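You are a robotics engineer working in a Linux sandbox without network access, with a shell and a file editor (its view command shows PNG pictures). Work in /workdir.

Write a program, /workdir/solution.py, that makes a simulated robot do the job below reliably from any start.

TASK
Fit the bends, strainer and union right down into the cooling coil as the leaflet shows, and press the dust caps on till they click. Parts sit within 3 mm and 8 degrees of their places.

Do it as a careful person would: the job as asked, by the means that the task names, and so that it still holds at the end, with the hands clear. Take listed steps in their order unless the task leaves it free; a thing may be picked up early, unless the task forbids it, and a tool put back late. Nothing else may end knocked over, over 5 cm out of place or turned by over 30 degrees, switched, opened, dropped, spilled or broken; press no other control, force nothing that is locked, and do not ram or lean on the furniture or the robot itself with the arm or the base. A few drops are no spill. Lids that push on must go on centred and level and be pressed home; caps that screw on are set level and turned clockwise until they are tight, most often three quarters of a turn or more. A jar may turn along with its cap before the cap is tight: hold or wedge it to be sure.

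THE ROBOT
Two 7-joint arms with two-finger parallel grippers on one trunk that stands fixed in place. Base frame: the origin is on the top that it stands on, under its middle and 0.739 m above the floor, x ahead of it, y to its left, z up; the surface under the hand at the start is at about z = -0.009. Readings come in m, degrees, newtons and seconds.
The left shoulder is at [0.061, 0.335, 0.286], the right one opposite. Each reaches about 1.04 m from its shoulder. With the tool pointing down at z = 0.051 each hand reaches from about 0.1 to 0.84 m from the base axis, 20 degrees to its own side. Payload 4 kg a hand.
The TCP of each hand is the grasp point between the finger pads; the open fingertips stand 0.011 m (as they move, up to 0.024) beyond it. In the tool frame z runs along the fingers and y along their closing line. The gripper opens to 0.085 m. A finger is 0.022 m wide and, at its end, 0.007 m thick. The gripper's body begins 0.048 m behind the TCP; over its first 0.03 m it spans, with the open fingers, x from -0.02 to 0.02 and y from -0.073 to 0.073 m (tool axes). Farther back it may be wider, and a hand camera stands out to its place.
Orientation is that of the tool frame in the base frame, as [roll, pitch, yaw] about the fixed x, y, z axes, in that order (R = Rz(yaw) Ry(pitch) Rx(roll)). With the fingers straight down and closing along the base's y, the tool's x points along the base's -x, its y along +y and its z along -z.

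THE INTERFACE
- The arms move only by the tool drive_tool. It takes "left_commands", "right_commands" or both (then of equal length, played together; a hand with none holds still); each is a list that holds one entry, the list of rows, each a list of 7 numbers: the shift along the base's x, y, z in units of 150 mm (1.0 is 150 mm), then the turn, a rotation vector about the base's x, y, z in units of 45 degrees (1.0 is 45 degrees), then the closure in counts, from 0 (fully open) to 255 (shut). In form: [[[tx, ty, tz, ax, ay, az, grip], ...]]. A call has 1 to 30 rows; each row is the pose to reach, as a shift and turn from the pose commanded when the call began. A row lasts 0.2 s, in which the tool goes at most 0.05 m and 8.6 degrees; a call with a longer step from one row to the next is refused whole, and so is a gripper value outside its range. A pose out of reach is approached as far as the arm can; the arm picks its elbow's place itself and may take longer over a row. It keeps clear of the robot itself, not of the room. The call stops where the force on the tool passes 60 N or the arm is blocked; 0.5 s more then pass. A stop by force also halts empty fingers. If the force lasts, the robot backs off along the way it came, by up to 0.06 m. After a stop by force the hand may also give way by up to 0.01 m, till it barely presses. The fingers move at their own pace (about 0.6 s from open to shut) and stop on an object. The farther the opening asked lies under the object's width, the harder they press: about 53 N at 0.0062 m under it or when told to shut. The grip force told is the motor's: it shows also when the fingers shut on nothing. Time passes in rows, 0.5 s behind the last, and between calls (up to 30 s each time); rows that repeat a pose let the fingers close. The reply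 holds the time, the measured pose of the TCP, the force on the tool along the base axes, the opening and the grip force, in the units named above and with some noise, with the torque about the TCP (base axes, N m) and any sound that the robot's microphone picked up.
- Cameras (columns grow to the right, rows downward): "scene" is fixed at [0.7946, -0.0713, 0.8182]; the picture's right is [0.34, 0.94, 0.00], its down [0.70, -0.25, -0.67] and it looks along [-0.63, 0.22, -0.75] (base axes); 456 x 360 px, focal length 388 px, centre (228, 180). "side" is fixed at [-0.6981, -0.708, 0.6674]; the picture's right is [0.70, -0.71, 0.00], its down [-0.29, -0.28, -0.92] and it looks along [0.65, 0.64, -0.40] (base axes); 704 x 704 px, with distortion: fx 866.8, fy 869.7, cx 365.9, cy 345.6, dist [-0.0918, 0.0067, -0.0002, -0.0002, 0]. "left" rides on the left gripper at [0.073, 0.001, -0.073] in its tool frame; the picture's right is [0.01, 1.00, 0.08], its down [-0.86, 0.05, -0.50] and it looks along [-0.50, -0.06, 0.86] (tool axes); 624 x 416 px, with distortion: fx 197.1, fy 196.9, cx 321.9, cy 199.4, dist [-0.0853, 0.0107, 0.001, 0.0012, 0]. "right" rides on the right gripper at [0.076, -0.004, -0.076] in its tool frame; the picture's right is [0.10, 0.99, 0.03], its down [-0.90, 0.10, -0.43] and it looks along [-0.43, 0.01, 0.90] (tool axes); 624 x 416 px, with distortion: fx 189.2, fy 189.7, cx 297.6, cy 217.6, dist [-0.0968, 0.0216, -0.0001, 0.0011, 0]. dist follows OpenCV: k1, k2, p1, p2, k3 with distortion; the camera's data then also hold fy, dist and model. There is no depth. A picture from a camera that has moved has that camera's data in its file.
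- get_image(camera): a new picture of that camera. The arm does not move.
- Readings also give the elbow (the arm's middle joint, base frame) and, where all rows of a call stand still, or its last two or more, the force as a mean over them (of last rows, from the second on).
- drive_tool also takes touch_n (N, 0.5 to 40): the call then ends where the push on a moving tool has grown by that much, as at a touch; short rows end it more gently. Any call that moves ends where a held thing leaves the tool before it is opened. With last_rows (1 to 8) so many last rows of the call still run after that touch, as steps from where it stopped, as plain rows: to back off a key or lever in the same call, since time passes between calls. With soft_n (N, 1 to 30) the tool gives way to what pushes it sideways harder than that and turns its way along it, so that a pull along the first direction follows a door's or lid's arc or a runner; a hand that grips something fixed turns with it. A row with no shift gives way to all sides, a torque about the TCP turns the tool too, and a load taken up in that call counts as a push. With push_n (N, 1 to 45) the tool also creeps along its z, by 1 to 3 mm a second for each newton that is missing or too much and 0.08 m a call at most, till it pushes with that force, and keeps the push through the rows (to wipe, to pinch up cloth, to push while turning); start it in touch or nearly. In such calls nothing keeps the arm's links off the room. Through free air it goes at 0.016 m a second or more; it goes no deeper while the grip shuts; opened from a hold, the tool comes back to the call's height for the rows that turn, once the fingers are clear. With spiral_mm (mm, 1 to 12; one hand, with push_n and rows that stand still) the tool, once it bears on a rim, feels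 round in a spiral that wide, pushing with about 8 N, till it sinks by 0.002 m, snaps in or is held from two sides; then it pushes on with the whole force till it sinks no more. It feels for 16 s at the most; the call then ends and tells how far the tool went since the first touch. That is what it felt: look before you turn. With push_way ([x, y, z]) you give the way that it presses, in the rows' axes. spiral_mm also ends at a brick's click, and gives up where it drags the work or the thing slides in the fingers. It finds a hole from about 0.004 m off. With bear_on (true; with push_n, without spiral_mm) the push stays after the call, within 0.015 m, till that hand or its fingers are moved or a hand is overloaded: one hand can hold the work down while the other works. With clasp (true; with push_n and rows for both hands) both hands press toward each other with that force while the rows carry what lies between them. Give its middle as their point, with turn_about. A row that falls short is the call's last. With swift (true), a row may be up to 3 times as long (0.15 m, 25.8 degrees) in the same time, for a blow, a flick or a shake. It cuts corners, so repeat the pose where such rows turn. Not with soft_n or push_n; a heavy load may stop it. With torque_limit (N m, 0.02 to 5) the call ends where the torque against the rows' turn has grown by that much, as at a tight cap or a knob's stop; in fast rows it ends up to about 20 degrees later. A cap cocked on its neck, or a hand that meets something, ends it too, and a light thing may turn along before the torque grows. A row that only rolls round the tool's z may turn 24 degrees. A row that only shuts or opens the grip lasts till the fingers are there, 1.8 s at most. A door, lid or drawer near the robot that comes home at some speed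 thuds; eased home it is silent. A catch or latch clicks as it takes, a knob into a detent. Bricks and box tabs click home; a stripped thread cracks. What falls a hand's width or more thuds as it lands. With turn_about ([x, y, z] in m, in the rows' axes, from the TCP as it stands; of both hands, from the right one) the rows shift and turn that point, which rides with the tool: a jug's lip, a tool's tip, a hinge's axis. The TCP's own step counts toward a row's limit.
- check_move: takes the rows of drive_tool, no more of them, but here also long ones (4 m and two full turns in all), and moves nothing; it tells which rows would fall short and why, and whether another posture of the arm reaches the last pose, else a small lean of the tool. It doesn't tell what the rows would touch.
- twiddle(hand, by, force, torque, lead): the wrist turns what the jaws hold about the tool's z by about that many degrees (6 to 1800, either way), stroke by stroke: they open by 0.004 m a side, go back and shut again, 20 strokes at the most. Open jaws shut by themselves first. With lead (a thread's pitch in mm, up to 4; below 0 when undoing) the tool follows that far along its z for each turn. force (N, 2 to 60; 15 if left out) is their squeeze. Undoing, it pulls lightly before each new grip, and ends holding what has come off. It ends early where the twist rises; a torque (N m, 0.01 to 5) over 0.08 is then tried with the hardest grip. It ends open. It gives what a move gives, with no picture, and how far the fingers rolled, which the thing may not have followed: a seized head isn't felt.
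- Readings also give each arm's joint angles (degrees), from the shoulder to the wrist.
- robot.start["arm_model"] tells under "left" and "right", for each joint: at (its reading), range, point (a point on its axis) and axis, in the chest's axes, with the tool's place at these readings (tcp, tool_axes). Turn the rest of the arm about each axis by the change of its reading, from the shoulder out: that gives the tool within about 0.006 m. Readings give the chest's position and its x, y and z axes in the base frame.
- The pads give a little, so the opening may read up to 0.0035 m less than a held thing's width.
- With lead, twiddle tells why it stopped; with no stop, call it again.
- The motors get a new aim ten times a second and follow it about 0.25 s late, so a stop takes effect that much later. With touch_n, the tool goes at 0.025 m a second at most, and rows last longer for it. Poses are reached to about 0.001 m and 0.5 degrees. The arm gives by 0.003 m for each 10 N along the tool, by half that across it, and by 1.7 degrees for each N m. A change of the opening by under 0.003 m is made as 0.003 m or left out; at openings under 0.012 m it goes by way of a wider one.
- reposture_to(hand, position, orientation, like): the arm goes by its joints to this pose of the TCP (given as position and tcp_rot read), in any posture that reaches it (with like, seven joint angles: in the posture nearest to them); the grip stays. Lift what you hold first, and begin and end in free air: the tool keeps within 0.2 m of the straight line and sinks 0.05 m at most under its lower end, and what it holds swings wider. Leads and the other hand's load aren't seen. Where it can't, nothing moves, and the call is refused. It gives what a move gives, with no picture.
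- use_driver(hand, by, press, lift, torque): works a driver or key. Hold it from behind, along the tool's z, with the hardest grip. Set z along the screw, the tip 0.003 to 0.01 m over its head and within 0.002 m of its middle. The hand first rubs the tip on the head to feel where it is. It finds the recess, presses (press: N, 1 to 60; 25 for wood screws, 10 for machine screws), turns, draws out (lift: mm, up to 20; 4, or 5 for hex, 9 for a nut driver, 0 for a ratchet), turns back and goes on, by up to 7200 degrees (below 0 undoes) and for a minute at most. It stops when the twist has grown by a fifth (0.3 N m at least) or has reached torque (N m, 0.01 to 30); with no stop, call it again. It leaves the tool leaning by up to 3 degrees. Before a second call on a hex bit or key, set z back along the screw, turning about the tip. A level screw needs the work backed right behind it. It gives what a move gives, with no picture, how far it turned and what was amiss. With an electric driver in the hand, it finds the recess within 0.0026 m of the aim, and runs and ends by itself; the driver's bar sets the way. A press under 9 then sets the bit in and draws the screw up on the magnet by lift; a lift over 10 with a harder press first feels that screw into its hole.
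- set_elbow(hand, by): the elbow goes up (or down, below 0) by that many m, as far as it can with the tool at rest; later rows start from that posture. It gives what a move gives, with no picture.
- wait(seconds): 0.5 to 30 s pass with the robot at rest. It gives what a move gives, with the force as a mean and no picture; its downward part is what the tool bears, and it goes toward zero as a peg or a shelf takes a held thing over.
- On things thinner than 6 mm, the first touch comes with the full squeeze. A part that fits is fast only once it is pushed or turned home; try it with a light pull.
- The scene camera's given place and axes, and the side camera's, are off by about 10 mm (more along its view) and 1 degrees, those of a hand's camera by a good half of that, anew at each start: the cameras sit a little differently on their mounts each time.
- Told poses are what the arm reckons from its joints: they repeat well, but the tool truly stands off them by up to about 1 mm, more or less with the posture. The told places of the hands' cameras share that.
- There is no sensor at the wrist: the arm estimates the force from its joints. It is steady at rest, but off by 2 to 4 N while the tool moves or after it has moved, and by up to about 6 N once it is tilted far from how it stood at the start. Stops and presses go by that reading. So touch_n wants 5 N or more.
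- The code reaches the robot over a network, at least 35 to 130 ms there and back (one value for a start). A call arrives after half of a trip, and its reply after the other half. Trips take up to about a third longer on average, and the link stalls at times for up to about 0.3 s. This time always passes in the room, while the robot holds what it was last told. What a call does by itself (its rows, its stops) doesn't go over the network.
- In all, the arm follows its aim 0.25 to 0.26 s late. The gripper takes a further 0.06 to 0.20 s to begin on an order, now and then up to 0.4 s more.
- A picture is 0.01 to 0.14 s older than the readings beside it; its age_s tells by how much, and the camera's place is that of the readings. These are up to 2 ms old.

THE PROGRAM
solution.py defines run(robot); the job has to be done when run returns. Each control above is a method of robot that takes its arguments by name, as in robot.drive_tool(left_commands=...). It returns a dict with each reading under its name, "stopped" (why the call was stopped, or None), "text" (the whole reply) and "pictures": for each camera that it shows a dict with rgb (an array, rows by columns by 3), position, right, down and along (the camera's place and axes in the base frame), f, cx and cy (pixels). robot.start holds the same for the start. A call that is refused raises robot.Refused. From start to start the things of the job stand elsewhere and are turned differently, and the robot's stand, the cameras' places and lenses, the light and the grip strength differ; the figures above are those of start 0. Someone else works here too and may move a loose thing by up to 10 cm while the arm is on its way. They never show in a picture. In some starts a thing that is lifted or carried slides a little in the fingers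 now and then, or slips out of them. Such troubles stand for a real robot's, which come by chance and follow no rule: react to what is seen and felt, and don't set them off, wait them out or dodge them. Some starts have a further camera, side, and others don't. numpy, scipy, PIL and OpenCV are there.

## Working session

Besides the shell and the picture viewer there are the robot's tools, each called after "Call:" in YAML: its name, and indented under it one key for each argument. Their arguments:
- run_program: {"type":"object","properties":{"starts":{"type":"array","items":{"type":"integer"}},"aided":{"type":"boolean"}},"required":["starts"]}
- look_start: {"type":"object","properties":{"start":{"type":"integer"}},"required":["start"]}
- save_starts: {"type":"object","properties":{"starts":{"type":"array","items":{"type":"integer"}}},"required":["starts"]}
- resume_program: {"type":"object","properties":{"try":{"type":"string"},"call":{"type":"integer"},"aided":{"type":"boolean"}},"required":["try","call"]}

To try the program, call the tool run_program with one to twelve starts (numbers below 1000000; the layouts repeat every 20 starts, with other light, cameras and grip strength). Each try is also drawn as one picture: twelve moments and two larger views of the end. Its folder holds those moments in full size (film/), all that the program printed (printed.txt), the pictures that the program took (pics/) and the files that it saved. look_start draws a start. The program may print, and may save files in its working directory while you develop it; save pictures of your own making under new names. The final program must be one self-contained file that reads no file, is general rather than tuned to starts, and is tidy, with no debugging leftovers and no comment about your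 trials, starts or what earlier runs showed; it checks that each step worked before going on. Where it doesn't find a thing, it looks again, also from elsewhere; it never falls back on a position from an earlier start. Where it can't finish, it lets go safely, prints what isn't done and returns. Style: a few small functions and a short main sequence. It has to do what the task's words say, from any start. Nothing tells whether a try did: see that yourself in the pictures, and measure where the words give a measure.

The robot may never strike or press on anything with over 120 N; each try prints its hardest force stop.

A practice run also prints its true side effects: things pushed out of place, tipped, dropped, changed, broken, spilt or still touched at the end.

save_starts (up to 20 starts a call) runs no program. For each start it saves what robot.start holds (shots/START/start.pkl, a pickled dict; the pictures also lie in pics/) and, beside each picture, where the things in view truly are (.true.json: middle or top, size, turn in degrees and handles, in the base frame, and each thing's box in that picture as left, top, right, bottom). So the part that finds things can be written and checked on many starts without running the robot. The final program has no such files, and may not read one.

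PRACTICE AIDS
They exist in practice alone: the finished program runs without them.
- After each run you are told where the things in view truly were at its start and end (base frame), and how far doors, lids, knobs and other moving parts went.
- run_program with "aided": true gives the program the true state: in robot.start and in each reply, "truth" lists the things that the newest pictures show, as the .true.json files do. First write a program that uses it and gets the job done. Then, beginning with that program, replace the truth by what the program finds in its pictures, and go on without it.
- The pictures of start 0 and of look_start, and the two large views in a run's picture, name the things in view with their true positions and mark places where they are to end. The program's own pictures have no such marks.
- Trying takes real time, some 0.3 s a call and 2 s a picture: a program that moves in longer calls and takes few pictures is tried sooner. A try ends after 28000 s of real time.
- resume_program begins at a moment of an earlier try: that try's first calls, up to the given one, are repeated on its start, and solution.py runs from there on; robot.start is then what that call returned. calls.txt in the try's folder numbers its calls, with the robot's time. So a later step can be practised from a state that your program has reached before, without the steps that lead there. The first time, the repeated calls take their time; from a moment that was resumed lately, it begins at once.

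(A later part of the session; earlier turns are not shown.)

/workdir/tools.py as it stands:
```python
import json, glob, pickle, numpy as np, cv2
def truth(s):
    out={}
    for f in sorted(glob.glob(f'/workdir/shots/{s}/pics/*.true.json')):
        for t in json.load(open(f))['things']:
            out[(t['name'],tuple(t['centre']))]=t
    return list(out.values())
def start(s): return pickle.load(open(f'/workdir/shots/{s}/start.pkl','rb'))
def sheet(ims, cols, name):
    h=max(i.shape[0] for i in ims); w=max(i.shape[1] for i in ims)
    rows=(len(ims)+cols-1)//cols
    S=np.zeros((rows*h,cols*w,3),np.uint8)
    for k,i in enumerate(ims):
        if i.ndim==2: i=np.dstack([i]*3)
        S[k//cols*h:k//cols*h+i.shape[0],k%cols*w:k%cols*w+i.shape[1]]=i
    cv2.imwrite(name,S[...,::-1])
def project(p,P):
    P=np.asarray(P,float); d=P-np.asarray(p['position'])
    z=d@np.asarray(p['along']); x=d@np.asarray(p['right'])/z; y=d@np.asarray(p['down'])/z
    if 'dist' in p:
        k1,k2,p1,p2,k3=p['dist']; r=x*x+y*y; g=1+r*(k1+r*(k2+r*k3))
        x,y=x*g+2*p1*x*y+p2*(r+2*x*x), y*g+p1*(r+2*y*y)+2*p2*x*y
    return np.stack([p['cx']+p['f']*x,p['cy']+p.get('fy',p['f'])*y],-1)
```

Call:
run_program:
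  starts: [15]
  aided: true

```text
start 15: the program ran to its end; ended at 39 s after 34 calls; force stops 0; side effects: none; picture: runs/004_start15/film.png
truly, at the start (base frame, m): copper return bend middle [0.212, 0.244, 0.024], turned -82.0 degrees; copper return bend middle [0.161, 0.087, 0.013], turned 123.0 degrees; copper return bend middle [0.258, 0.248, 0.024], turned 96.0 degrees; copper return bend middle [0.264, 0.179, 0.024], turned 96.0 degrees; copper return bend middle [0.304, 0.253, 0.024], turned 97.0 degrees; copper return bend middle [0.311, 0.184, 0.024], turned 96.0 degrees; copper return bend middle [0.35, 0.257, 0.024], turned 96.0 degrees; copper inlet strainer middle [0.331, -0.215, 0.034], turned -56.0 degrees; brass outlet union middle [0.357, -0.315, 0.029], turned -101.0 degrees; red dust cap middle [0.267, -0.204, 0.013], turned -10.0 degrees; blue dust cap middle [0.212, -0.266, 0.013], turned -34.0 degrees; small cooling coil middle [0.293, -0.018, 0.052], turned -84.0 degrees; blue shirt middle [0.267, 0.463, 0.042], its own corners (two of the hem, then the upper outer ends) [[0.284, 0.37, 0.002], [0.247, 0.472, 0.0], [0.403, 0.395, 0.01], [0.214, 0.389, 0.0]], the middle of its top edge [0.288, 0.576, 0.003], 12% lying open; coil job board middle [0.321, -0.016, 0.007], turned -84.0 degrees; coil leaflet middle [0.558, 0.113, 0.127], turned -84.0 degrees; washing basket middle [0.288, 0.473, 0.039], turned 6.0 degrees
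truly, at the end (base frame, m): copper return bend middle [0.212, 0.244, 0.024], turned -82.0 degrees; copper return bend middle [0.161, 0.087, 0.013], turned 123.0 degrees; copper return bend middle [0.258, 0.248, 0.024], turned 96.0 degrees; copper return bend middle [0.264, 0.179, 0.024], turned 96.0 degrees; copper return bend middle [0.304, 0.253, 0.024], turned 97.0 degrees; copper return bend middle [0.311, 0.184, 0.024], turned 96.0 degrees; copper return bend middle [0.35, 0.257, 0.024], turned 96.0 degrees; copper inlet strainer middle [0.331, -0.215, 0.034], turned -56.0 degrees; brass outlet union middle [0.357, -0.315, 0.029], turned -101.0 degrees; red dust cap middle [0.267, -0.204, 0.013], turned -10.0 degrees; blue dust cap middle [0.212, -0.266, 0.013], turned -34.0 degrees; small cooling coil middle [0.293, -0.018, 0.052], turned -84.0 degrees; coil job board middle [0.321, -0.016, 0.007], turned -84.0 degrees; coil leaflet middle [0.558, 0.113, 0.127], turned -84.0 degrees; blue shirt middle [0.267, 0.463, 0.042], its own corners (two of the hem, then the upper outer ends) [[0.284, 0.37, 0.002], [0.247, 0.472, 0.0], [0.403, 0.395, 0.01], [0.214, 0.389, 0.0]], the middle of its top edge [0.288, 0.576, 0.003], 12% lying open; washing basket middle [0.288, 0.473, 0.039], turned 6.0 degrees
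0.   1.  -0.5] [-0.23  0.1   0.07] f [-1.4 -1.8  1. ] w 0.0852 0.1 [72.5, 21.3, 8.2, 110.8, 72.5, 48.2, 62.6] []
taken dict_keys(['stopped', 'text', 'taken', 'truth', 'pictures', 'tag', 'hand'])
right t 8.7 err [ 0.2  0.9 -0.7] [-0.16 -0.2   0.18] f [-0.4 -1.3 -0.1] w 0.0852 0.0 [60.9, 27.6, 3.4, 111.1, 55.6, 34.3, 76.8] []
right t 11.1 err [ -0.1 -14.2   0.1] [-0.16 -0.    0.19] f [-1.  -0.3  0.8] w 0.0852 0.0 [66.6, 45.2, -3.0, 75.2, 44.0, 54.3, 86.9] []
right t 14.4 err [  0.  -14.9   0.1] [-0.1 -0.2 -0. ] f [-0.7 -1.4  0.7] w 0.0852 0.0 [24.1, 6.7, -19.6, 111.1, 2.8, 62.5, 135.1] []
right t 16.6 err [  0.4 -14.8  -0.4] [0.1 0.  0.1] f [-0.8  0.4  0.4] w 0.0852 0.1 [-12.6, 23.3, -15.7, 131.2, 13.6, 26.9, 166.0] []
right t 17.7 err [  0.2 -14.7  -0.1] [0. 0. 0.] f [-0.3 -0.5  1.3] w 0.0852 0.2 [-12.0, 30.3, -15.5, 133.3, 24.5, 19.0, 155.2] []
right t 19.0 err [  0.2 -14.3   0.2] [-0.1 -0.2 -0. ] f [-0.7 -1.  -0.5] w 0.0852 0.0 [-26.2, 13.6, -30.8, 124.9, 10.2, 43.7, 168.6] []
right t 20.5 err [  0.  -14.4  -0.4] [-0.1  0.   0. ] f [-1.7 -1.7  0.1] w 0.0852 0.0 [-0.4, 23.4, -26.2, 132.0, 21.7, 28.5, 136.9] []
right t 21.4 err [  0.1 -14.4   0.1] [-0.  0.  0.] f [-0.5 -1.2  0.4] w 0.0852 0.1 [6.5, 29.2, -17.9, 134.5, 26.6, 19.5, 132.5] []
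right t 22.9 err [  0.2 -14.7  -0.1] [-0.1 -0.1 -0. ] f [-0.4 -0.3  1.8] w 0.0852 0.0 [-8.9, 13.1, -34.0, 126.0, 10.8, 43.5, 147.8] []
right t 26.1 err [36.9  1.4 28. ] [ -0.2    0.46 -26.1 ] f [-0.7 -0.9  0.7] w 0.0852 0.0 [-37.7, 43.3, -86.3, 144.9, 60.3, 51.7, 149.0] []
right t 27.0 err [37.9  1.2 63.7] [ -0.3    0.48 -26.2 ] f [-0.4 -1.4  0.8] w 0.0852 0.1 [-36.8, 45.4, -86.4, 145.1, 62.1, 53.1, 146.7] []
right t 28.5 err [37.8  1.  63.7] [ -0.13   0.34 -26.2 ] f [ 0.7 -0.2  1.1] w 0.0852 0.0 [-51.0, 47.3, -120.5, 129.7, 39.4, 81.6, 156.9] []
right t 30.6 err [38.2  1.  63.6] [ -0.2    0.46 -26.2 ] f [-0.9 -0.6  0.6] w 0.0852 0.0 [-28.2, 51.1, -92.1, 129.6, 56.7, 67.9, 148.5] []
right t 31.8 err [37.   1.2 64. ] [ -0.3    0.48 -26.2 ] f [ 1.  -0.6  0.2] w 0.0852 0.0 [-24.5, 54.2, -85.1, 132.8, 64.0, 63.4, 143.5] []
right t 33.4 err [37.1  1.2 63.8] [ -0.23   0.36 -26.2 ] f [-0.2 -1.1  1.8] w 0.0852 0.0 [-35.5, 45.2, -105.8, 119.9, 43.6, 79.5, 157.5] []
right t 36.4 err [38.3  1.1 64.1] [  0.33   0.54 -26.3 ] f [-1.4 -0.2  0.6] w 0.0852 0.0 [8.6, 35.1, -59.5, 97.8, 32.1, 66.1, 76.6] []
right t 38.5 err [38.1  0.6 63.9] [  0.43   0.52 -26.2 ] f [-1.5 -0.6  0.7] w 0.0132 0.1 [8.4, 35.0, -59.6, 98.1, 32.2, 65.9, 76.7] []
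```

```bash
cd /workdir/runs/004_start15 && ls . pics film && head -32 printed.txt | cut -c1-400 && head -5 calls.txt | cut -c1-300; cd /workdir; python3 -c "
from tools import *
L=pickle.load(open('runs/004_start15/log.pkl','rb'))
print(L[0]['text'],L[0]['taken'], L[0]['pictures']['right'].keys())
ims=[o['pictures']['right']['rgb'][::-1,::-1] for o in L]
sheet([cv2.resize(i,None,fx=1.5,fy=1.5,interpolation=cv2.INTER_CUBIC) for i in ims[:4]],2,'v/a.png')
sheet(ims[4:8]+ims[10:11]+ims[-1:],3,'v/b.png')
"
```

```text
.:
calls.txt
film
film.png
log.pkl
pics
printed.txt
solution.py

film:
00_0s.png
01_7s.png
02_7s.png
03_14s.png
04_21s.png
05_21s.png
06_26s.png
07_26s.png
08_32s.png
09_39s.png
10_39s.png
11_39s.png

pics:
000_left.json
000_left.png
000_right.json
000_right.png
000_scene.json
000_scene.png
000_side.json
000_side.png
003_right.json
003_right.png
006_right.json
006_right.png
008_right.json
008_right.png
010_right.json
010_right.png
014_right.json
014_right.png
016_right.json
016_right.png
020_right.json
020_right.png
022_right.json
022_right.png
026_right.json
026_right.png
028_right.json
028_right.png
031_right.json
031_right.png
034_right.json
034_right.png
037_right.json
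037_right.png
040_right.json
040_right.png
{'name': 'copper return bend', 'centre': [0.212, 0.244, 0.024], 'size': [0.041, 0.012, 0.037], 'yaw': -82.0, 'tilt': 0, 'foot_top_z': [0.006, 0.043]}
right t 2.5 err [0.2 0.  0.9] [0. 0. 0.] f [-1.3 -0.2  0.6] w 0.0852 0.1 [44.4, 35.8, -19.8, 53.9, 11.5, 91.9, 119.6] []
time: 2.5
left_position: [0.3557, 0.2914, 0.3399]
left_tcp_rot: [-179.9, 0.0, 180.0]
left_ft_force: [0.0, 0.0, 0.0]
left_ft_torque: [0.01, 0.01, 0.0]
left_width: 0.0852
left_grip_force: 0.0
left_joint angles: [105.8, -25.4, 70.2, 103.4, 23.7, 86.0, 140.7]
left_elbow: [0.117, 0.4951, 0.6691]
right_position: [0.3882, 0.113, 0.3309]
right_tcp_rot: [-180.0, 0.0, 179.9]
right_ft_force: [-1.3, -0.2, 0.6]
right_ft_torque: [0.14, -0.15, 0.01]
right_width: 0.0852
right_grip_force: 0.1
right_joint angles: [44.4, 35.8, -19.8, 53.9, 11.5, 91.9, 119.6]
right_elbow: [0.2379, -0.1631, 0.6292]
right joints allow a turn about the tool's z of: [320.0, -60.0]
chest position: [-0.0001, -0.0, 0.2859]
chest axes: [[1.0, 0.0, 0.0], [0.0, 1.0, 0.0], [0.0, 0.0, 1.0]]
right t 4.5 err [  3.  -12.5  16.8] [4.09 2.04 3.88] f [ -2.7 -33.1  19.5] w 0.0852 0.1 [73.8, 36.6, 3.2, 78.1, 59.1, 54.9, 78.5] []
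right t 7.0 err [-0.   1.  -0.5] [-0.23  0.1   0.07] f [-1.4 -1.8  1. ] w 0.0852 0.1 [72.5, 21.3, 8.2, 110.8, 72.5, 48.2, 62.6] []
taken dict_keys(['stopped', 'text', 'taken', 'truth', 'pictures', 'tag', 'hand'])
right t 8.7 err [ 0.2  0.9 -0.7] [-0.16 -0.2   0.18] f [-0.4 -1.3 -0.1] w 0.0852 0.0 [60.9, 27.6, 3.4, 111.1, 55.6, 34.3, 76.8] []
right t 11.1 err [ -0.1 -14.2   0.1] [-0.16 -0.    0.19] f [-1.  -0.3  0.8] w 0.0852 0.0 [66.6, 45.2, -3.0, 75.2, 44.0, 54.3, 86.9] []
right t 14.4 err [  0.  -14.9   0.1] [-0.1 -0.2 -0. ] f [-0.7 -1.4  0.7] w 0.0852 0.0 [24.1, 6.7, -19.6, 111.1, 2.8, 62.5, 135.1] []
right t 16.6 err [  0.4 -14.8  -0.4] [0.1 0.  0.1] f [-0.8  0.4  0.4] w 0.0852 0.1 [-12.6, 23.3, -15.7, 131.2, 13.6, 26.9, 166.0] []
right t 17.7 err [  0.2 -14.7  -0.1] [0. 0. 0.] f [-0.3 -0.5  1.3] w 0.0852 0.2 [-12.0, 30.3, -15.5, 133.3, 24.5, 19.0, 155.2] []
right t 19.0 err [  0.2 -14.3   0.2] [-0.1 -0.2 -0. ] f [-0.7 -1.  -0.5] w 0.0852 0.0 [-26.2, 13.6, -30.8, 124.9, 10.2, 43.7, 168.6] []
right t 20.5 err [  0.  -14.4  -0.4] [-0.1  0.   0. ] f [-1.7 -1.7  0.1] w 0.0852 0.0 [-0.4, 23.4, -26.2, 132.0, 21.7, 28.5, 136.9] []
1 2.5 s drive_tool
2 4.5 s drive_tool
3 4.7 s get_image
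4 7.0 s drive_tool
5 7.1 s get_image
taken  dict_keys(['position', 'right', 'down', 'along', 'f', 'cx', 'cy', 'fy', 'dist', 'model', 'age_s', 'rgb'])
```

View /workdir/v/a.png

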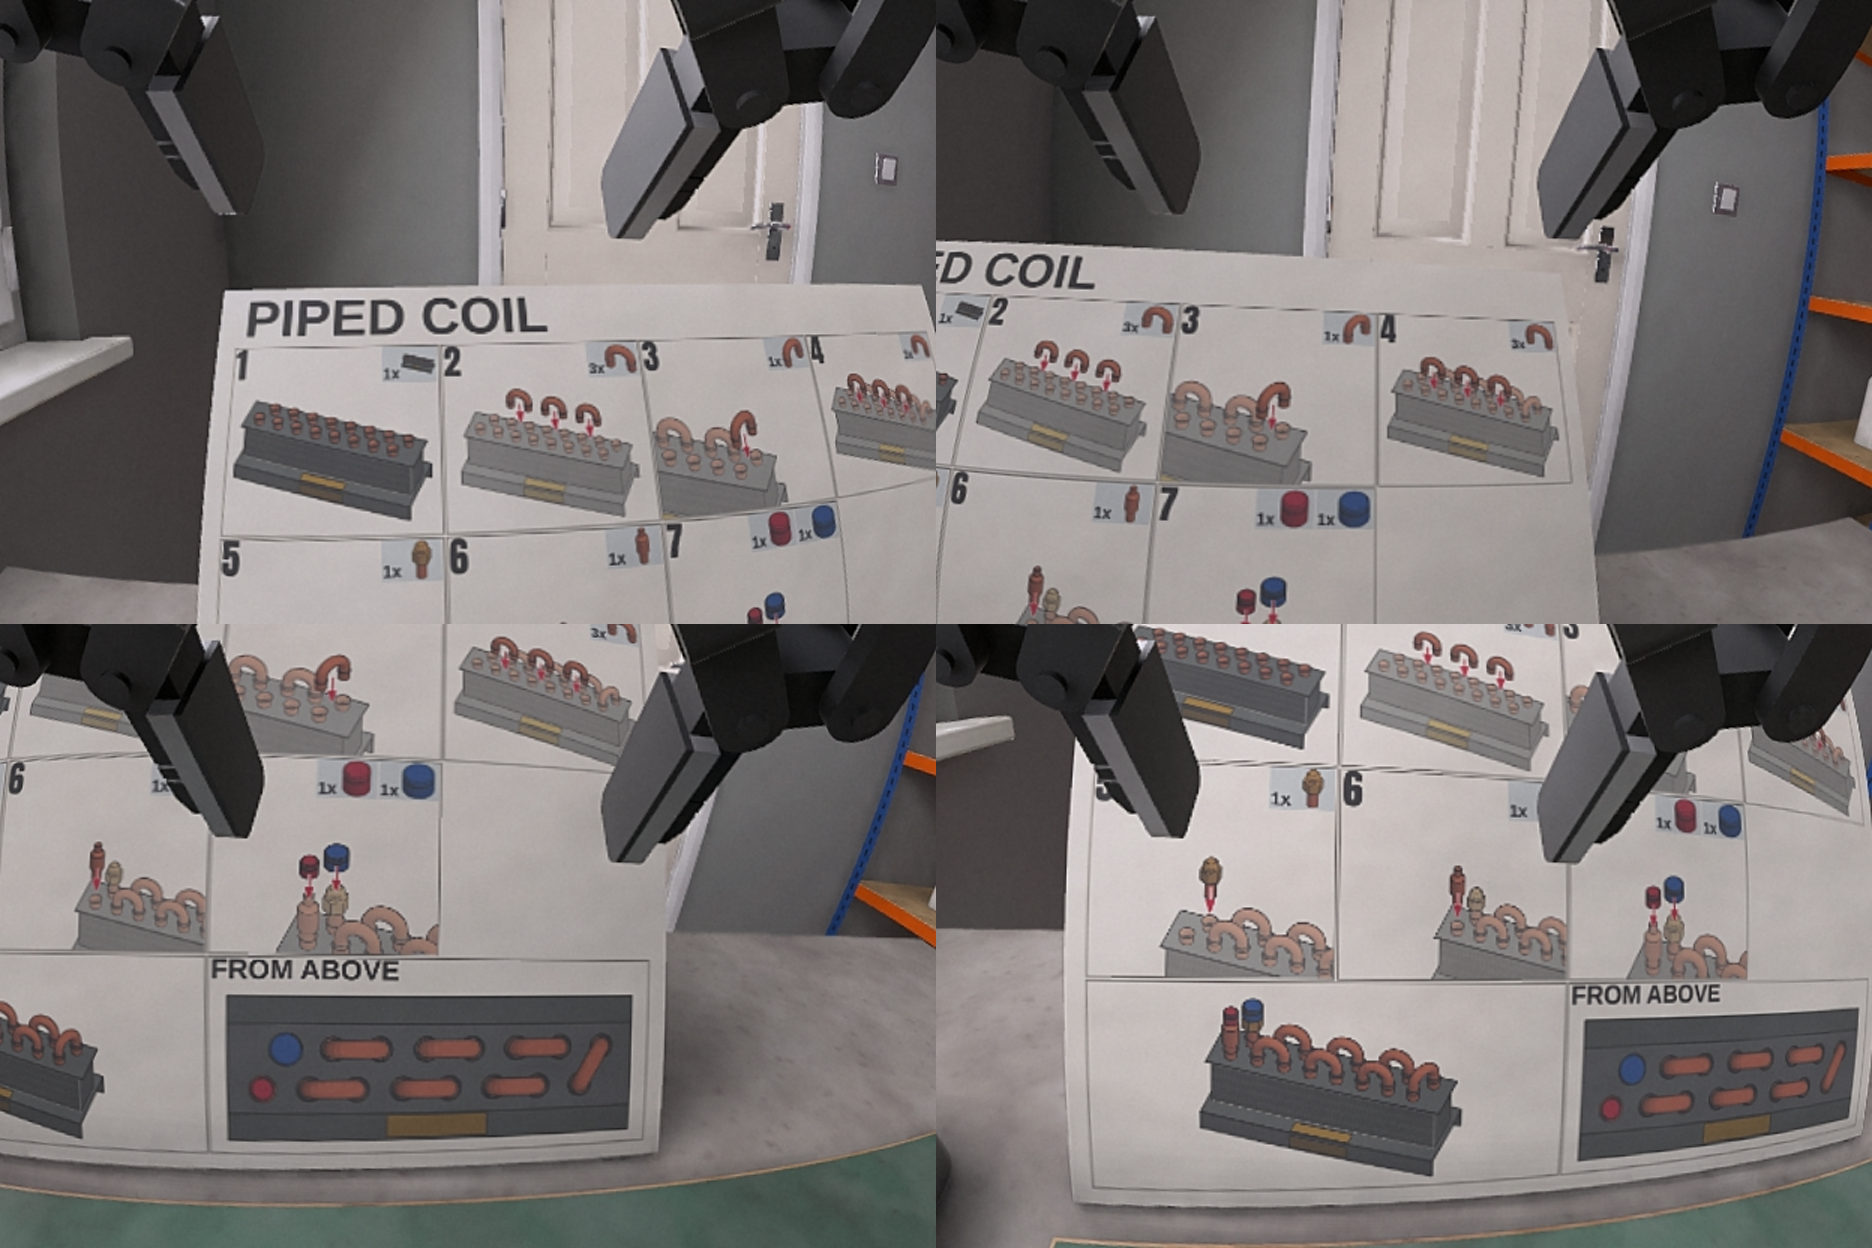

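View /workdir/v/b.png

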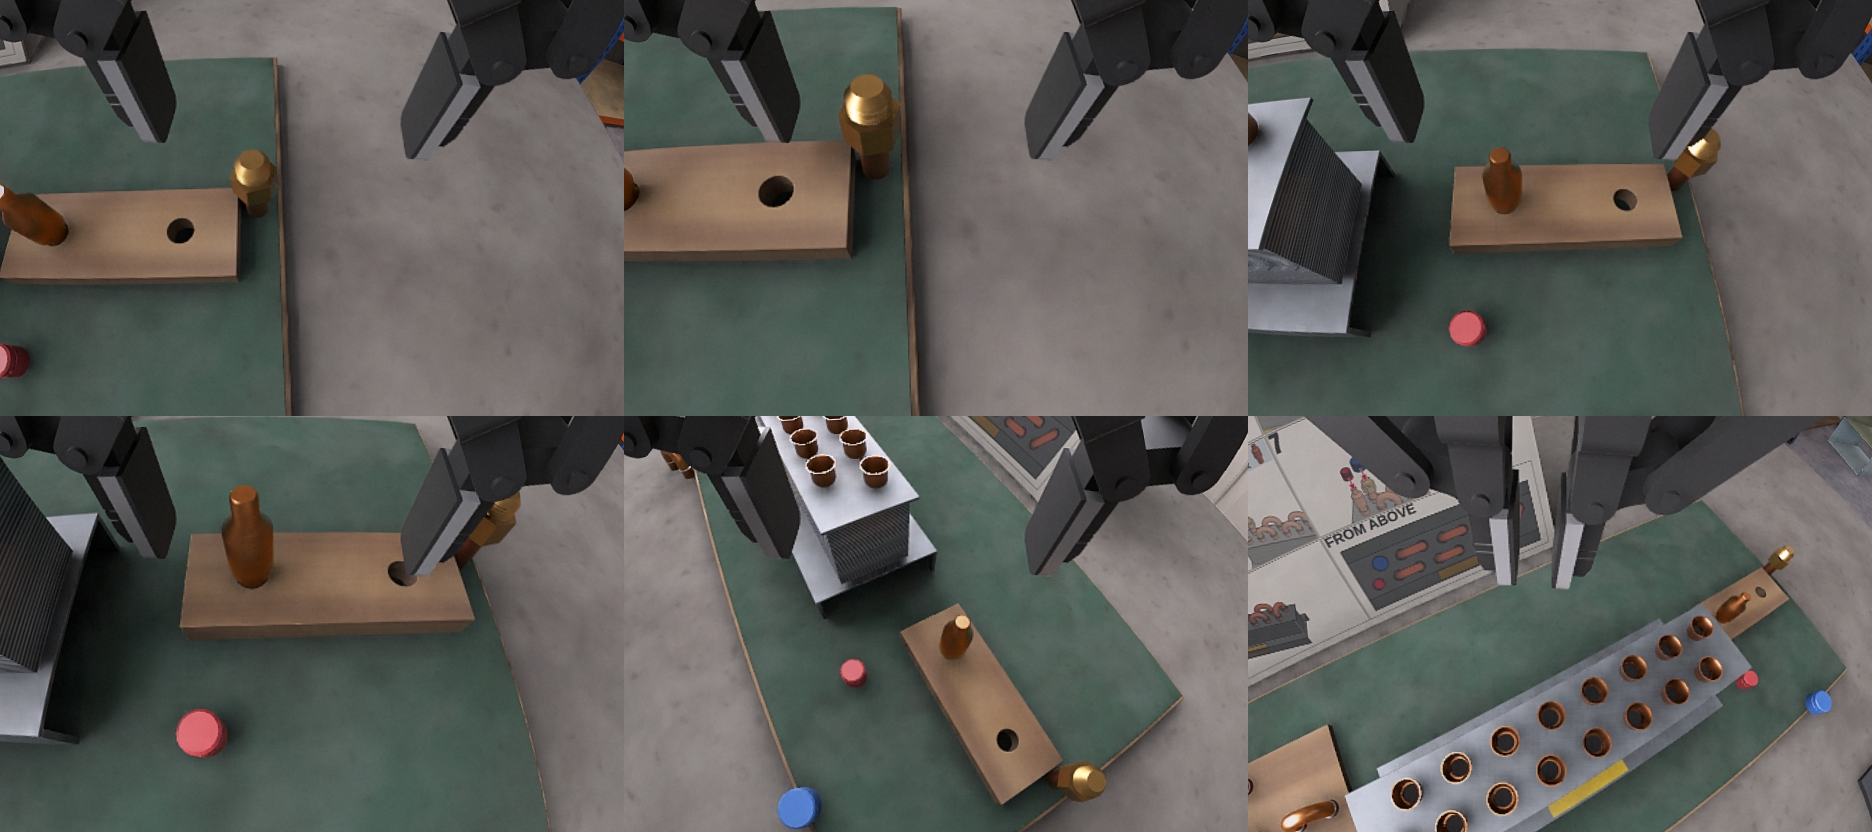

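```bash
cd /workdir
python3 -c "
from tools import *
np.set_printoptions(precision=4,suppress=True,linewidth=200)
from collections import defaultdict
D=defaultdict(list); P=defaultdict(list)
for s in range(20):
    T=truth(s)
    g=lambda n:[t for t in T if n in t['name']]
    b=g('board')[0]; c=g('small cool')[0]; k=b['size'][0]/0.66
    bk=g('basket')[0]
    a=np.radians(c['yaw']+90); M=np.array([[np.cos(a),np.sin(a),0],[-np.sin(a),np.cos(a),0],[0,0,1]])
    print(s,round(k,3),'leaf',M@(np.array(g('leaflet')[0]['centre'])-c['centre']),g('leaflet')[0]['yaw']-c['yaw'],'bask',M@(np.array(bk['centre'])-c['centre']))
    for t in T:
        if 'size' in t: D[t['name']].append(np.array(t['size'])/k)
        P[t['name']].append(M@(np.array(t['centre'])-c['centre'])/k)
    D['thick'].append((c['foot_top_z'][0]-b['foot_top_z'][0])/k)
for n,v in D.items(): print(n,np.mean(v,0),np.std(v,0))
print(np.mean(P['coil job board'],0))
im=np.full((500,900,3),255,np.uint8)
f=lambda p:(int(450-p[1]*1000),int(250-p[0]*1000))
cv2.rectangle(im,f((.0287+.141,.33)),f((.0287-.141,-.33)),(0,120,0)); cv2.rectangle(im,f((.048,.139)),f((-.048,-.139)),(0,0,0))
for n,col in [('copper return bend',(0,80,200)),('copper inlet strainer',(0,0,0)),('brass outlet union',(0,200,200)),('red dust cap',(0,0,255)),('blue dust cap',(255,0,0))]:
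    for p in P[n]: cv2.circle(im,f(p),3,col,-1)
cv2.imwrite('v/a.png',im)
B=np.array(P['copper return bend'])
for x in [-.059,-.01,.038,.086]:
  for y in [.208,.28]:
    m=np.hypot(B[:,0]-x,B[:,1]-y)<.005
    if m.any(): print(m.sum(),B[m].mean(0))
"
```

```text
0 0.979 leaf [0.3025 0.0333 0.073 ] -1.0 bask [ 0.0425  0.4898 -0.017 ]
1 0.964 leaf [ 0.2846 -0.031   0.075 ] 1.0 bask [ 0.0425  0.4898 -0.014 ]
2 0.961 leaf [ 0.2976 -0.0918  0.075 ] 0.0 bask [ 0.0415  0.4898 -0.012 ]
3 0.971 leaf [ 0.2821 -0.0116  0.075 ] -1.0 bask [ 0.0399  0.4904 -0.017 ]
4 0.956 leaf [0.2915 0.0218 0.075 ] 4.0 bask [ 0.0407  0.4905 -0.013 ]
5 0.976 leaf [0.2942 0.0727 0.074 ] 0.0 bask [ 0.0417  0.4895 -0.014 ]
6 0.965 leaf [ 0.2939 -0.0137  0.075 ] 2.0 bask [ 0.0449  0.49   -0.015 ]
7 0.991 leaf [ 0.2884 -0.0472  0.073 ] -3.0 bask [ 0.0463  0.49   -0.019 ]
8 0.956 leaf [ 0.3021 -0.0522  0.076 ] -1.0 bask [ 0.0443  0.4901 -0.015 ]
9 0.959 leaf [ 0.3049 -0.0032  0.075 ] -1.0 bask [ 0.0471  0.4899 -0.012 ]
10 1.018 leaf [0.2971 0.0628 0.071 ] 2.0 bask [ 0.0485  0.4892 -0.019 ]
11 1.015 leaf [0.2992 0.0563 0.072 ] -3.0 bask [ 0.0455  0.4898 -0.016 ]
12 0.953 leaf [ 0.2994 -0.0189  0.075 ] 2.0 bask [ 0.0393  0.4905 -0.013 ]
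13 0.973 leaf [ 0.3007 -0.1014  0.074 ] 3.0 bask [ 0.0414  0.4898 -0.015 ]
14 0.973 leaf [0.2911 0.0599 0.074 ] -2.0 bask [ 0.0396  0.4904 -0.017 ]
15 0.956 leaf [0.2772 0.1026 0.075 ] 0.0 bask [ 0.0464  0.4888 -0.013 ]
16 1.026 leaf [ 0.3042 -0.0005  0.07  ] 2.0 bask [ 0.0414  0.4905 -0.02  ]
17 0.953 leaf [ 0.3011 -0.0235  0.075 ] 2.0 bask [ 0.0416  0.4897 -0.014 ]
18 0.994 leaf [ 0.287 -0.038  0.072] 1.0 bask [ 0.04   0.49  -0.017]
19 0.983 leaf [0.2935 0.0088 0.073 ] 2.0 bask [ 0.0445  0.4707 -0.016 ]
copper return bend [0.0431 0.0124 0.0386] [0.0003 0.0002 0.0003]
copper inlet strainer [0.0186 0.0186 0.0583] [0.0002 0.0002 0.0003]
brass outlet union [0.0209 0.0209 0.0494] [0.0003 0.0003 0.0003]
red dust cap [0.0158 0.0158 0.0155] [0.0003 0.0003 0.0002]
blue dust cap [0.0221 0.0221 0.0155] [0.0003 0.0003 0.0002]
coil leaflet [0.4305 0.1978 0.2716] [0.0094 0.0043 0.0059]
small cooling coil [0.2775 0.0969 0.0969] [0.0003 0.0003 0.0003]
washing basket [0.3108 0.2389 0.0887] [0.014  0.0092 0.0039]
coil job board [0.66   0.2815 0.0253] [0.     0.0003 0.0003]
thick 0.011627376472060223 0.00038438592318262616
[ 0.0291  0.     -0.0475]
5 [-0.0581  0.2086 -0.0292]
11 [-0.0583  0.2815 -0.0293]
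20 [-0.0099  0.2085 -0.0292]
19 [-0.01    0.2814 -0.0292]
20 [ 0.0387  0.2086 -0.0292]
20 [ 0.0386  0.2814 -0.0292]
9 [ 0.0873  0.2814 -0.0292]
```

View /workdir/v/a.png

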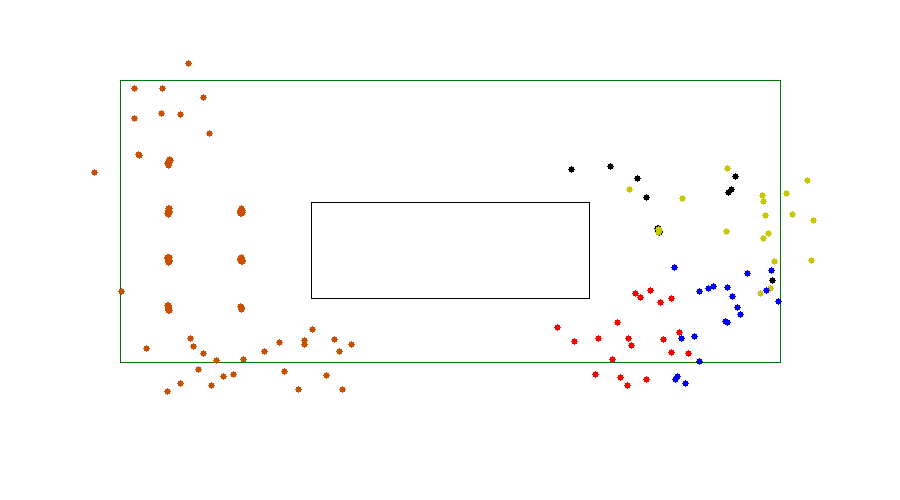

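```bash
cd /workdir
cat > lib1.py <<'EOF'
import numpy as np, pickle, time
from scipy.spatial.transform import Rotation as Rot
SIDE={'left':1,'right':-1}
def rot(axis,deg): return Rot.from_euler(axis,deg,degrees=True).as_matrix()
DOWN=rot('y',180)
def wrap(a): return (a+180)%360-180
def posture(hand,p,R):
    sg=SIDE[hand]; d=p-0.3094*R[:,2]-[0.06,0.33*sg,0.2857]
    rho2=d[0]**2+d[1]**2-0.0246**2
    if rho2<0.004: return None
    rho=np.sqrt(rho2); a=np.degrees(np.arctan2(d[1],d[0])-sg*np.arctan2(0.0246,rho))
    c=(rho2+d[2]**2-.4208**2-.3143**2)/(2*.4208*.3143)
    if abs(c)>1: return None
    j4=np.arccos(c); j2=np.arctan2(rho,d[2])-np.arctan2(.3143*np.sin(j4),.4208+.3143*c)
    W=(rot('z',a)@rot('y',np.degrees(j2+j4))).T@R
    j5=np.degrees(np.arctan2(W[1,2],W[0,2])); j6=np.degrees(np.arccos(W[2,2])); j7=np.degrees(np.arctan2(W[2,1],-W[2,0]))
    if abs(j5)>110: j5,j6,j7=wrap(j5+180),-j6,j7+180
    return np.array([-sg*a,np.degrees(j2),0,np.degrees(j4),sg*j5,j6,sg*wrap(j7-180)])
def ok(hand,p,R):
    q=posture(hand,np.array(p,float),R)
    return q is not None and 15<q[3]<140 and abs(q[5])<112 and abs(q[6])<165 and abs(q[0])<165
class Arm:
    def __init__(s,robot,name):
        s.r=robot; s.n=name; s.grip=0; s.take(robot.start)
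    def take(s,o):
        s.o=o; s.p=np.array(o[s.n+'_position']); s.R=rot('xyz',o[s.n+'_tcp_rot'])
        s.f=np.array(o[s.n+'_ft_force']); s.w=o[s.n+'_width']
    def say(s,p,R,tag=''):
        o=s.o; q=posture(s.n,s.p,s.R)
        extra=[l for l in o['text'].split('\n') if not l.startswith(('time','left_','right_','chest','left joints','right joints'))]
        print(tag,s.n,'t',o['time'],'p',s.p,'err',np.round((s.p-p)*1000,1),np.round(Rot.from_matrix(s.R@R.T).as_rotvec(degrees=True),1),'f',s.f,'w',s.w,o[s.n+'_grip_force'],np.round(o[s.n+'_joint angles']),None if q is None else np.round(q),o['stopped'] or '',extra or '')
    def rows(s,p,R,step=0.04,hold=1):
        d=p-s.p; rv=Rot.from_matrix(R@s.R.T).as_rotvec(degrees=True)
        n=int(max(1,np.ceil(np.linalg.norm(d)/step),np.ceil(np.linalg.norm(rv)/8)))
        return [[*map(float,d*k/n/.15),*map(float,rv*k/n/45),s.grip] for k in list(range(1,n+1))+[n]*hold]
    def go(s,p=None,R=None,grip=None,step=0.04,hold=1,**kw):
        p=s.p if p is None else np.array(p,float); R=s.R if R is None else R
        if grip is not None: s.grip=grip
        o=s.r.drive_tool(**{s.n+'_commands':[s.rows(p,R,step,hold)]},**kw); s.take(o); s.say(p,R)
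        return o
    def jump(s,p,R):
        p=np.array(p,float); q=posture(s.n,p,R)
        try: o=s.r.reposture_to(hand=s.n,position=p.tolist(),orientation=Rot.from_matrix(R).as_euler('xyz',degrees=True).tolist(),like=q.tolist())
        except s.r.Refused as e: print('REFUSED',e); return False
        s.take(o); s.say(p,R,'jump'); return True
LOG=[]
def snap(a,tag='',**kw):
    o=a.r.get_image(camera=a.n); p=o['pictures'][a.n]; p.update(tag=tag,hand=a.n,p=a.p,R=a.R,w=a.w,truth=o.get('truth'),**kw); LOG.append(p); return p
def dump(**kw): pickle.dump(dict(pics=LOG,**kw),open('log.pkl','wb'))
EOF
cat lib1.py > solution.py; cat >> solution.py <<'EOF'
def run(robot):
    np.set_printoptions(suppress=True,linewidth=200)
    T=robot.start['truth']
    g=lambda n:[t for t in T if n in t['name']]
    A={h:Arm(robot,h) for h in SIDE}
    def park(h): A[h].jump([0.36,0.5*SIDE[h],0.45],rot('z',-60*SIDE[h])@DOWN)
    park('left'); 
    coil=g('small cool')[0]; c=np.array(coil['centre']); top=coil['foot_top_z'][1]; c[2]=top; board=coil['foot_top_z'][0]
    M=rot('z',coil['yaw']+90); touch={}
    done=[]
    for h in ['right','left']:
        a=A[h]; sg=SIDE[h]
        a.jump([0.33,0.02,0.3],DOWN); snap(a,'first')
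        for y in [0.1,0.3]:
            a.jump([0.38,c[1]+sg*y,0.22],rot('z',sg*30)@DOWN); snap(a,'survey')
        for yaw in [0,90,180,270]:
            R=rot('z',sg*yaw)@DOWN; p=c+[0,0,0.11]+0.02*-R[:,0]
            if not ok(h,p,R): print('skip',yaw); continue
            if yaw==0: a.jump(p,R)
            else: a.go(p,R)
            snap(a,'coil')
        for lean in [25,-30]:
            R=rot('z',sg*20)@rot('y',lean)@DOWN; p=c-R[:,2]*0.07
            if ok(h,p,R) and a.jump(p+[0,0,.06],R): a.go(p,R); snap(a,'coil'); a.go(p+[0,0,.06],R)
        p=c+M@[0.10,0,0.1]; a.jump(p,M@DOWN); p[2]=board+0.032; a.go(p,M@DOWN,grip=255,hold=3)
        p[2]-=0.02; a.go(p,step=0.001,touch_n=6); touch[h]=(a.p,a.f)
        p[2]=0.22; a.go(p,grip=0)
        for t in g('copper')+g('brass')+g('dust'):
            q=np.array(t['centre']); l=M.T@(q-c)
            if t in done: continue
            if 'bend' in t['name'] and abs(l[0])<.065 and l[1]<.3 and sum(d.get('rack',0) for d in done)>=2: continue
            if 'bend' in t['name'] and abs(l[0])<.065 and l[1]<.3: t['rack']=1
            V=[]
            for yaw in [-10,-100,100,170,50,-50]:
                R=rot('z',yaw)@DOWN; p=q+[0,0,0.07]; p[2]=max(p[2],top+.025 if l[1]>.27 or abs(l[1])<.22 else 0)
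                for e in SIDE.values():
                    d=p[:2]-[.06,.33*e]; n=np.linalg.norm(d)
                    if n<.18: p[:2]+=d/n*(.18-n)
                if ok(h,p,R) and p[0]+0.1*R[0,0]>0.08 and len(V)<3: V.append((p,R))
            if len(V)<3: continue
            done.append(t)
            for p,R in V:
                if not a.jump([p[0],p[1],.2],R): continue
                a.go(p,R); snap(a,'part',thing=t); a.go([p[0],p[1],.2],R,hold=0)
        if h=='right':
            print(robot.check_move(right_commands=[[[0,0,0,0,0,k,0] for k in range(1,8)]]))
            print(robot.check_move(right_commands=[[[0,0,.3,0,0,0,0]]]))
        park(h)
    dump(touch=touch,truth=T)
EOF
cp solution.py exp_collect.py
```

```text
(no output)
```

Call:
run_program:
  starts: [1001]
  aided: true

```text
start 1001: the program ran to its end; ended at 404 s after 153 calls; force stops 0; side effects: none; picture: runs/005_start1001/film.png
truly, at the start (base frame, m): copper return bend middle [0.16, 0.214, 0.002], turned 88.0 degrees; copper return bend middle [0.234, 0.191, 0.026], turned 89.0 degrees; copper return bend middle [0.282, 0.26, 0.026], turned 89.0 degrees; copper return bend middle [0.281, 0.19, 0.026], turned 89.0 degrees; copper return bend middle [0.329, 0.26, 0.026], turned 86.0 degrees; copper return bend middle [0.328, 0.19, 0.026], turned 89.0 degrees; copper return bend middle [0.369, 0.326, 0.02], turned -80.0 degrees; copper inlet strainer middle [0.303, -0.212, 0.036], turned -67.0 degrees; brass outlet union middle [0.315, -0.342, 0.02], turned 38.0 degrees; red dust cap middle [0.233, -0.213, 0.015], turned 132.0 degrees; blue dust cap middle [0.2, -0.245, 0.015], turned -96.0 degrees; blue shirt middle [0.315, 0.47, 0.044], its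 own corners (two of the hem, then the upper outer ends) [[0.322, 0.377, 0.004], [0.296, 0.482, 0.002], [0.443, 0.388, 0.012], [0.254, 0.402, 0.001]], the middle of its top edge [0.349, 0.581, 0.005], 12% lying open; coil leaflet middle [0.571, -0.047, 0.129], turned -90.0 degrees; washing basket middle [0.338, 0.478, 0.04], turned -1.0 degrees; small cooling coil middle [0.287, -0.011, 0.054], turned -91.0 degrees; coil job board middle [0.315, -0.011, 0.008], turned -91.0 degrees
truly, at the end (base frame, m): copper return bend middle [0.16, 0.214, 0.002], turned 88.0 degrees; copper return bend middle [0.234, 0.191, 0.026], turned 89.0 degrees; copper return bend middle [0.282, 0.26, 0.026], turned 89.0 degrees; copper return bend middle [0.281, 0.19, 0.026], turned 89.0 degrees; copper return bend middle [0.329, 0.26, 0.026], turned 86.0 degrees; copper return bend middle [0.328, 0.19, 0.026], turned 89.0 degrees; copper return bend middle [0.369, 0.326, 0.02], turned -80.0 degrees; copper inlet strainer middle [0.303, -0.212, 0.036], turned -67.0 degrees; brass outlet union middle [0.315, -0.342, 0.02], turned 38.0 degrees; red dust cap middle [0.233, -0.213, 0.015], turned 132.0 degrees; blue dust cap middle [0.2, -0.245, 0.015], turned -96.0 degrees; blue shirt middle [0.315, 0.47, 0.044], its own corners (two of the hem, then the upper outer ends) [[0.322, 0.377, 0.004], [0.296, 0.482, 0.002], [0.443, 0.388, 0.012], [0.254, 0.402, 0.001]], the middle of its top edge [0.349, 0.581, 0.005], 12% lying open; washing basket middle [0.338, 0.478, 0.04], turned -1.0 degrees
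0.1] w 0.0851 0.0 [  73.   40.    2.   68.   -1.   72. -152.] [  75.   40.    0.   68.   -0.   72. -155.]  
jump left t 354.4 p [ 0.233  -0.2131  0.2   ] err [ 0.  -0.1  0. ] [ 0.  -0.1  0.2] f [0.5 1.1 1.2] w 0.0851 0.0 [72. 40. -2. 68.  1. 72.  7.] [75. 40.  0. 68.  0. 72.  5.]  
 left t 355.5 p [ 0.233  -0.2129  0.1257] err [ 0.   0.1 -0.3] [-0.1 -0.1 -0.3] f [-0.4  1.5  0. ] w 0.0851 0.1 [71. 44. -2. 74.  2. 61.  7.] [75. 44.  0. 75.  0. 61.  5.]  
 left t 356.6 p [ 0.2331 -0.2123  0.2012] err [0.1 0.7 1.2] [0.1 0.4 0.1] f [-0.5  1.4 -0.5] w 0.0851 0.0 [71. 40. -2. 68.  1. 72.  7.] [75. 40.  0. 68. -0. 72.  5.]  
jump left t 362.7 p [ 0.2141 -0.2365  0.1998] err [ 0.2  0.1 -0.2] [-0.1  0.   0.2] f [0.3 2.1 0.7] w 0.0851 0.0 [ 73.  43.  -3.  63.   2.  74. 114.] [ 77.  42.   0.  64.  -0.  74. 113.]  
 left t 364.1 p [ 0.2138 -0.2366  0.0854] err [-0.1 -0.   0.4] [ 0.2  0.1 -0.3] f [ 0.1  2.8 -0.5] w 0.0851 0.1 [ 74.  50.  -2.  72.   2.  59. 114.] [ 77.  49.   0.  72.  -0.  59. 113.]  
 left t 366.1 p [ 0.2138 -0.2369  0.1989] err [-0.1 -0.3 -1.1] [-0.2  0.   0.2] f [0.2 1.5 0.6] w 0.0851 0.2 [ 73.  43.  -4.  64.   3.  74. 113.] [ 77.  42.   0.  64.  -0.  74. 113.]  
jump left t 381.1 p [ 0.2141 -0.2371  0.1998] err [ 0.2 -0.5 -0.2] [-0.2 -0.1 -0.2] f [-0.3  1.4 -0.1] w 0.0851 0.0 [  76.   42.    2.   64.   -2.   74. -153.] [  77.   42.    0.   64.    0.   74. -157.]  
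 left t 382.4 p [ 0.2139 -0.2361  0.0853] err [0.  0.5 0.3] [ 0.2 -0.   0.3] f [0.5 1.6 0.5] w 0.0851 0.0 [  75.   50.    1.   72.   -1.   59. -154.] [  77.   49.    0.   72.    0.   59. -158.]  
 left t 384.5 p [ 0.214  -0.2363  0.1991] err [ 0.1  0.3 -0.9] [-0.  -0.1 -0.2] f [-0.1  1.  -0.1] w 0.0851 0.2 [  76.   42.    2.   64.   -1.   74. -154.] [  77.   42.    0.   64.    0.   74. -157.]  
jump left t 394.0 p [ 0.2137 -0.2366  0.1999] err [-0.2 -0.  -0.1] [ 0.1 -0.2  0.2] f [-0.1  1.3 -0.2] w 0.0851 0.1 [74. 43. -2. 63.  2. 74.  4.] [77. 43.  0. 63.  0. 74.  2.]  
 left t 395.3 p [ 0.2141 -0.2365  0.0846] err [ 0.2  0.1 -0.4] [ 0.   0.3 -0.3] f [-0.3  1.8 -0.4] w 0.0851 0.1 [74. 50. -1. 72.  1. 58.  5.] [77. 49.  0. 72. -0. 58.  3.]  
 left t 397.4 p [ 0.2141 -0.2364  0.1992] err [ 0.2  0.2 -0.8] [-0.3 -0.2  0.2] f [0.8 1.7 0.3] w 0.0851 0.0 [74. 42. -2. 64.  1. 73.  4.] [77. 42.  0. 64.  0. 73.  2.]  
jump left t 403.7 p [0.3597 0.5002 0.4499] err [-0.3  0.2 -0.1] [-0.2 -0.1 -0.1] f [0.2 2.6 0.1] w 0.0851 0.0 [-24.   5.   7.  76.  -1. 100. -89.] [-26.   5.   0.  75.  -0. 100. -94.]
```

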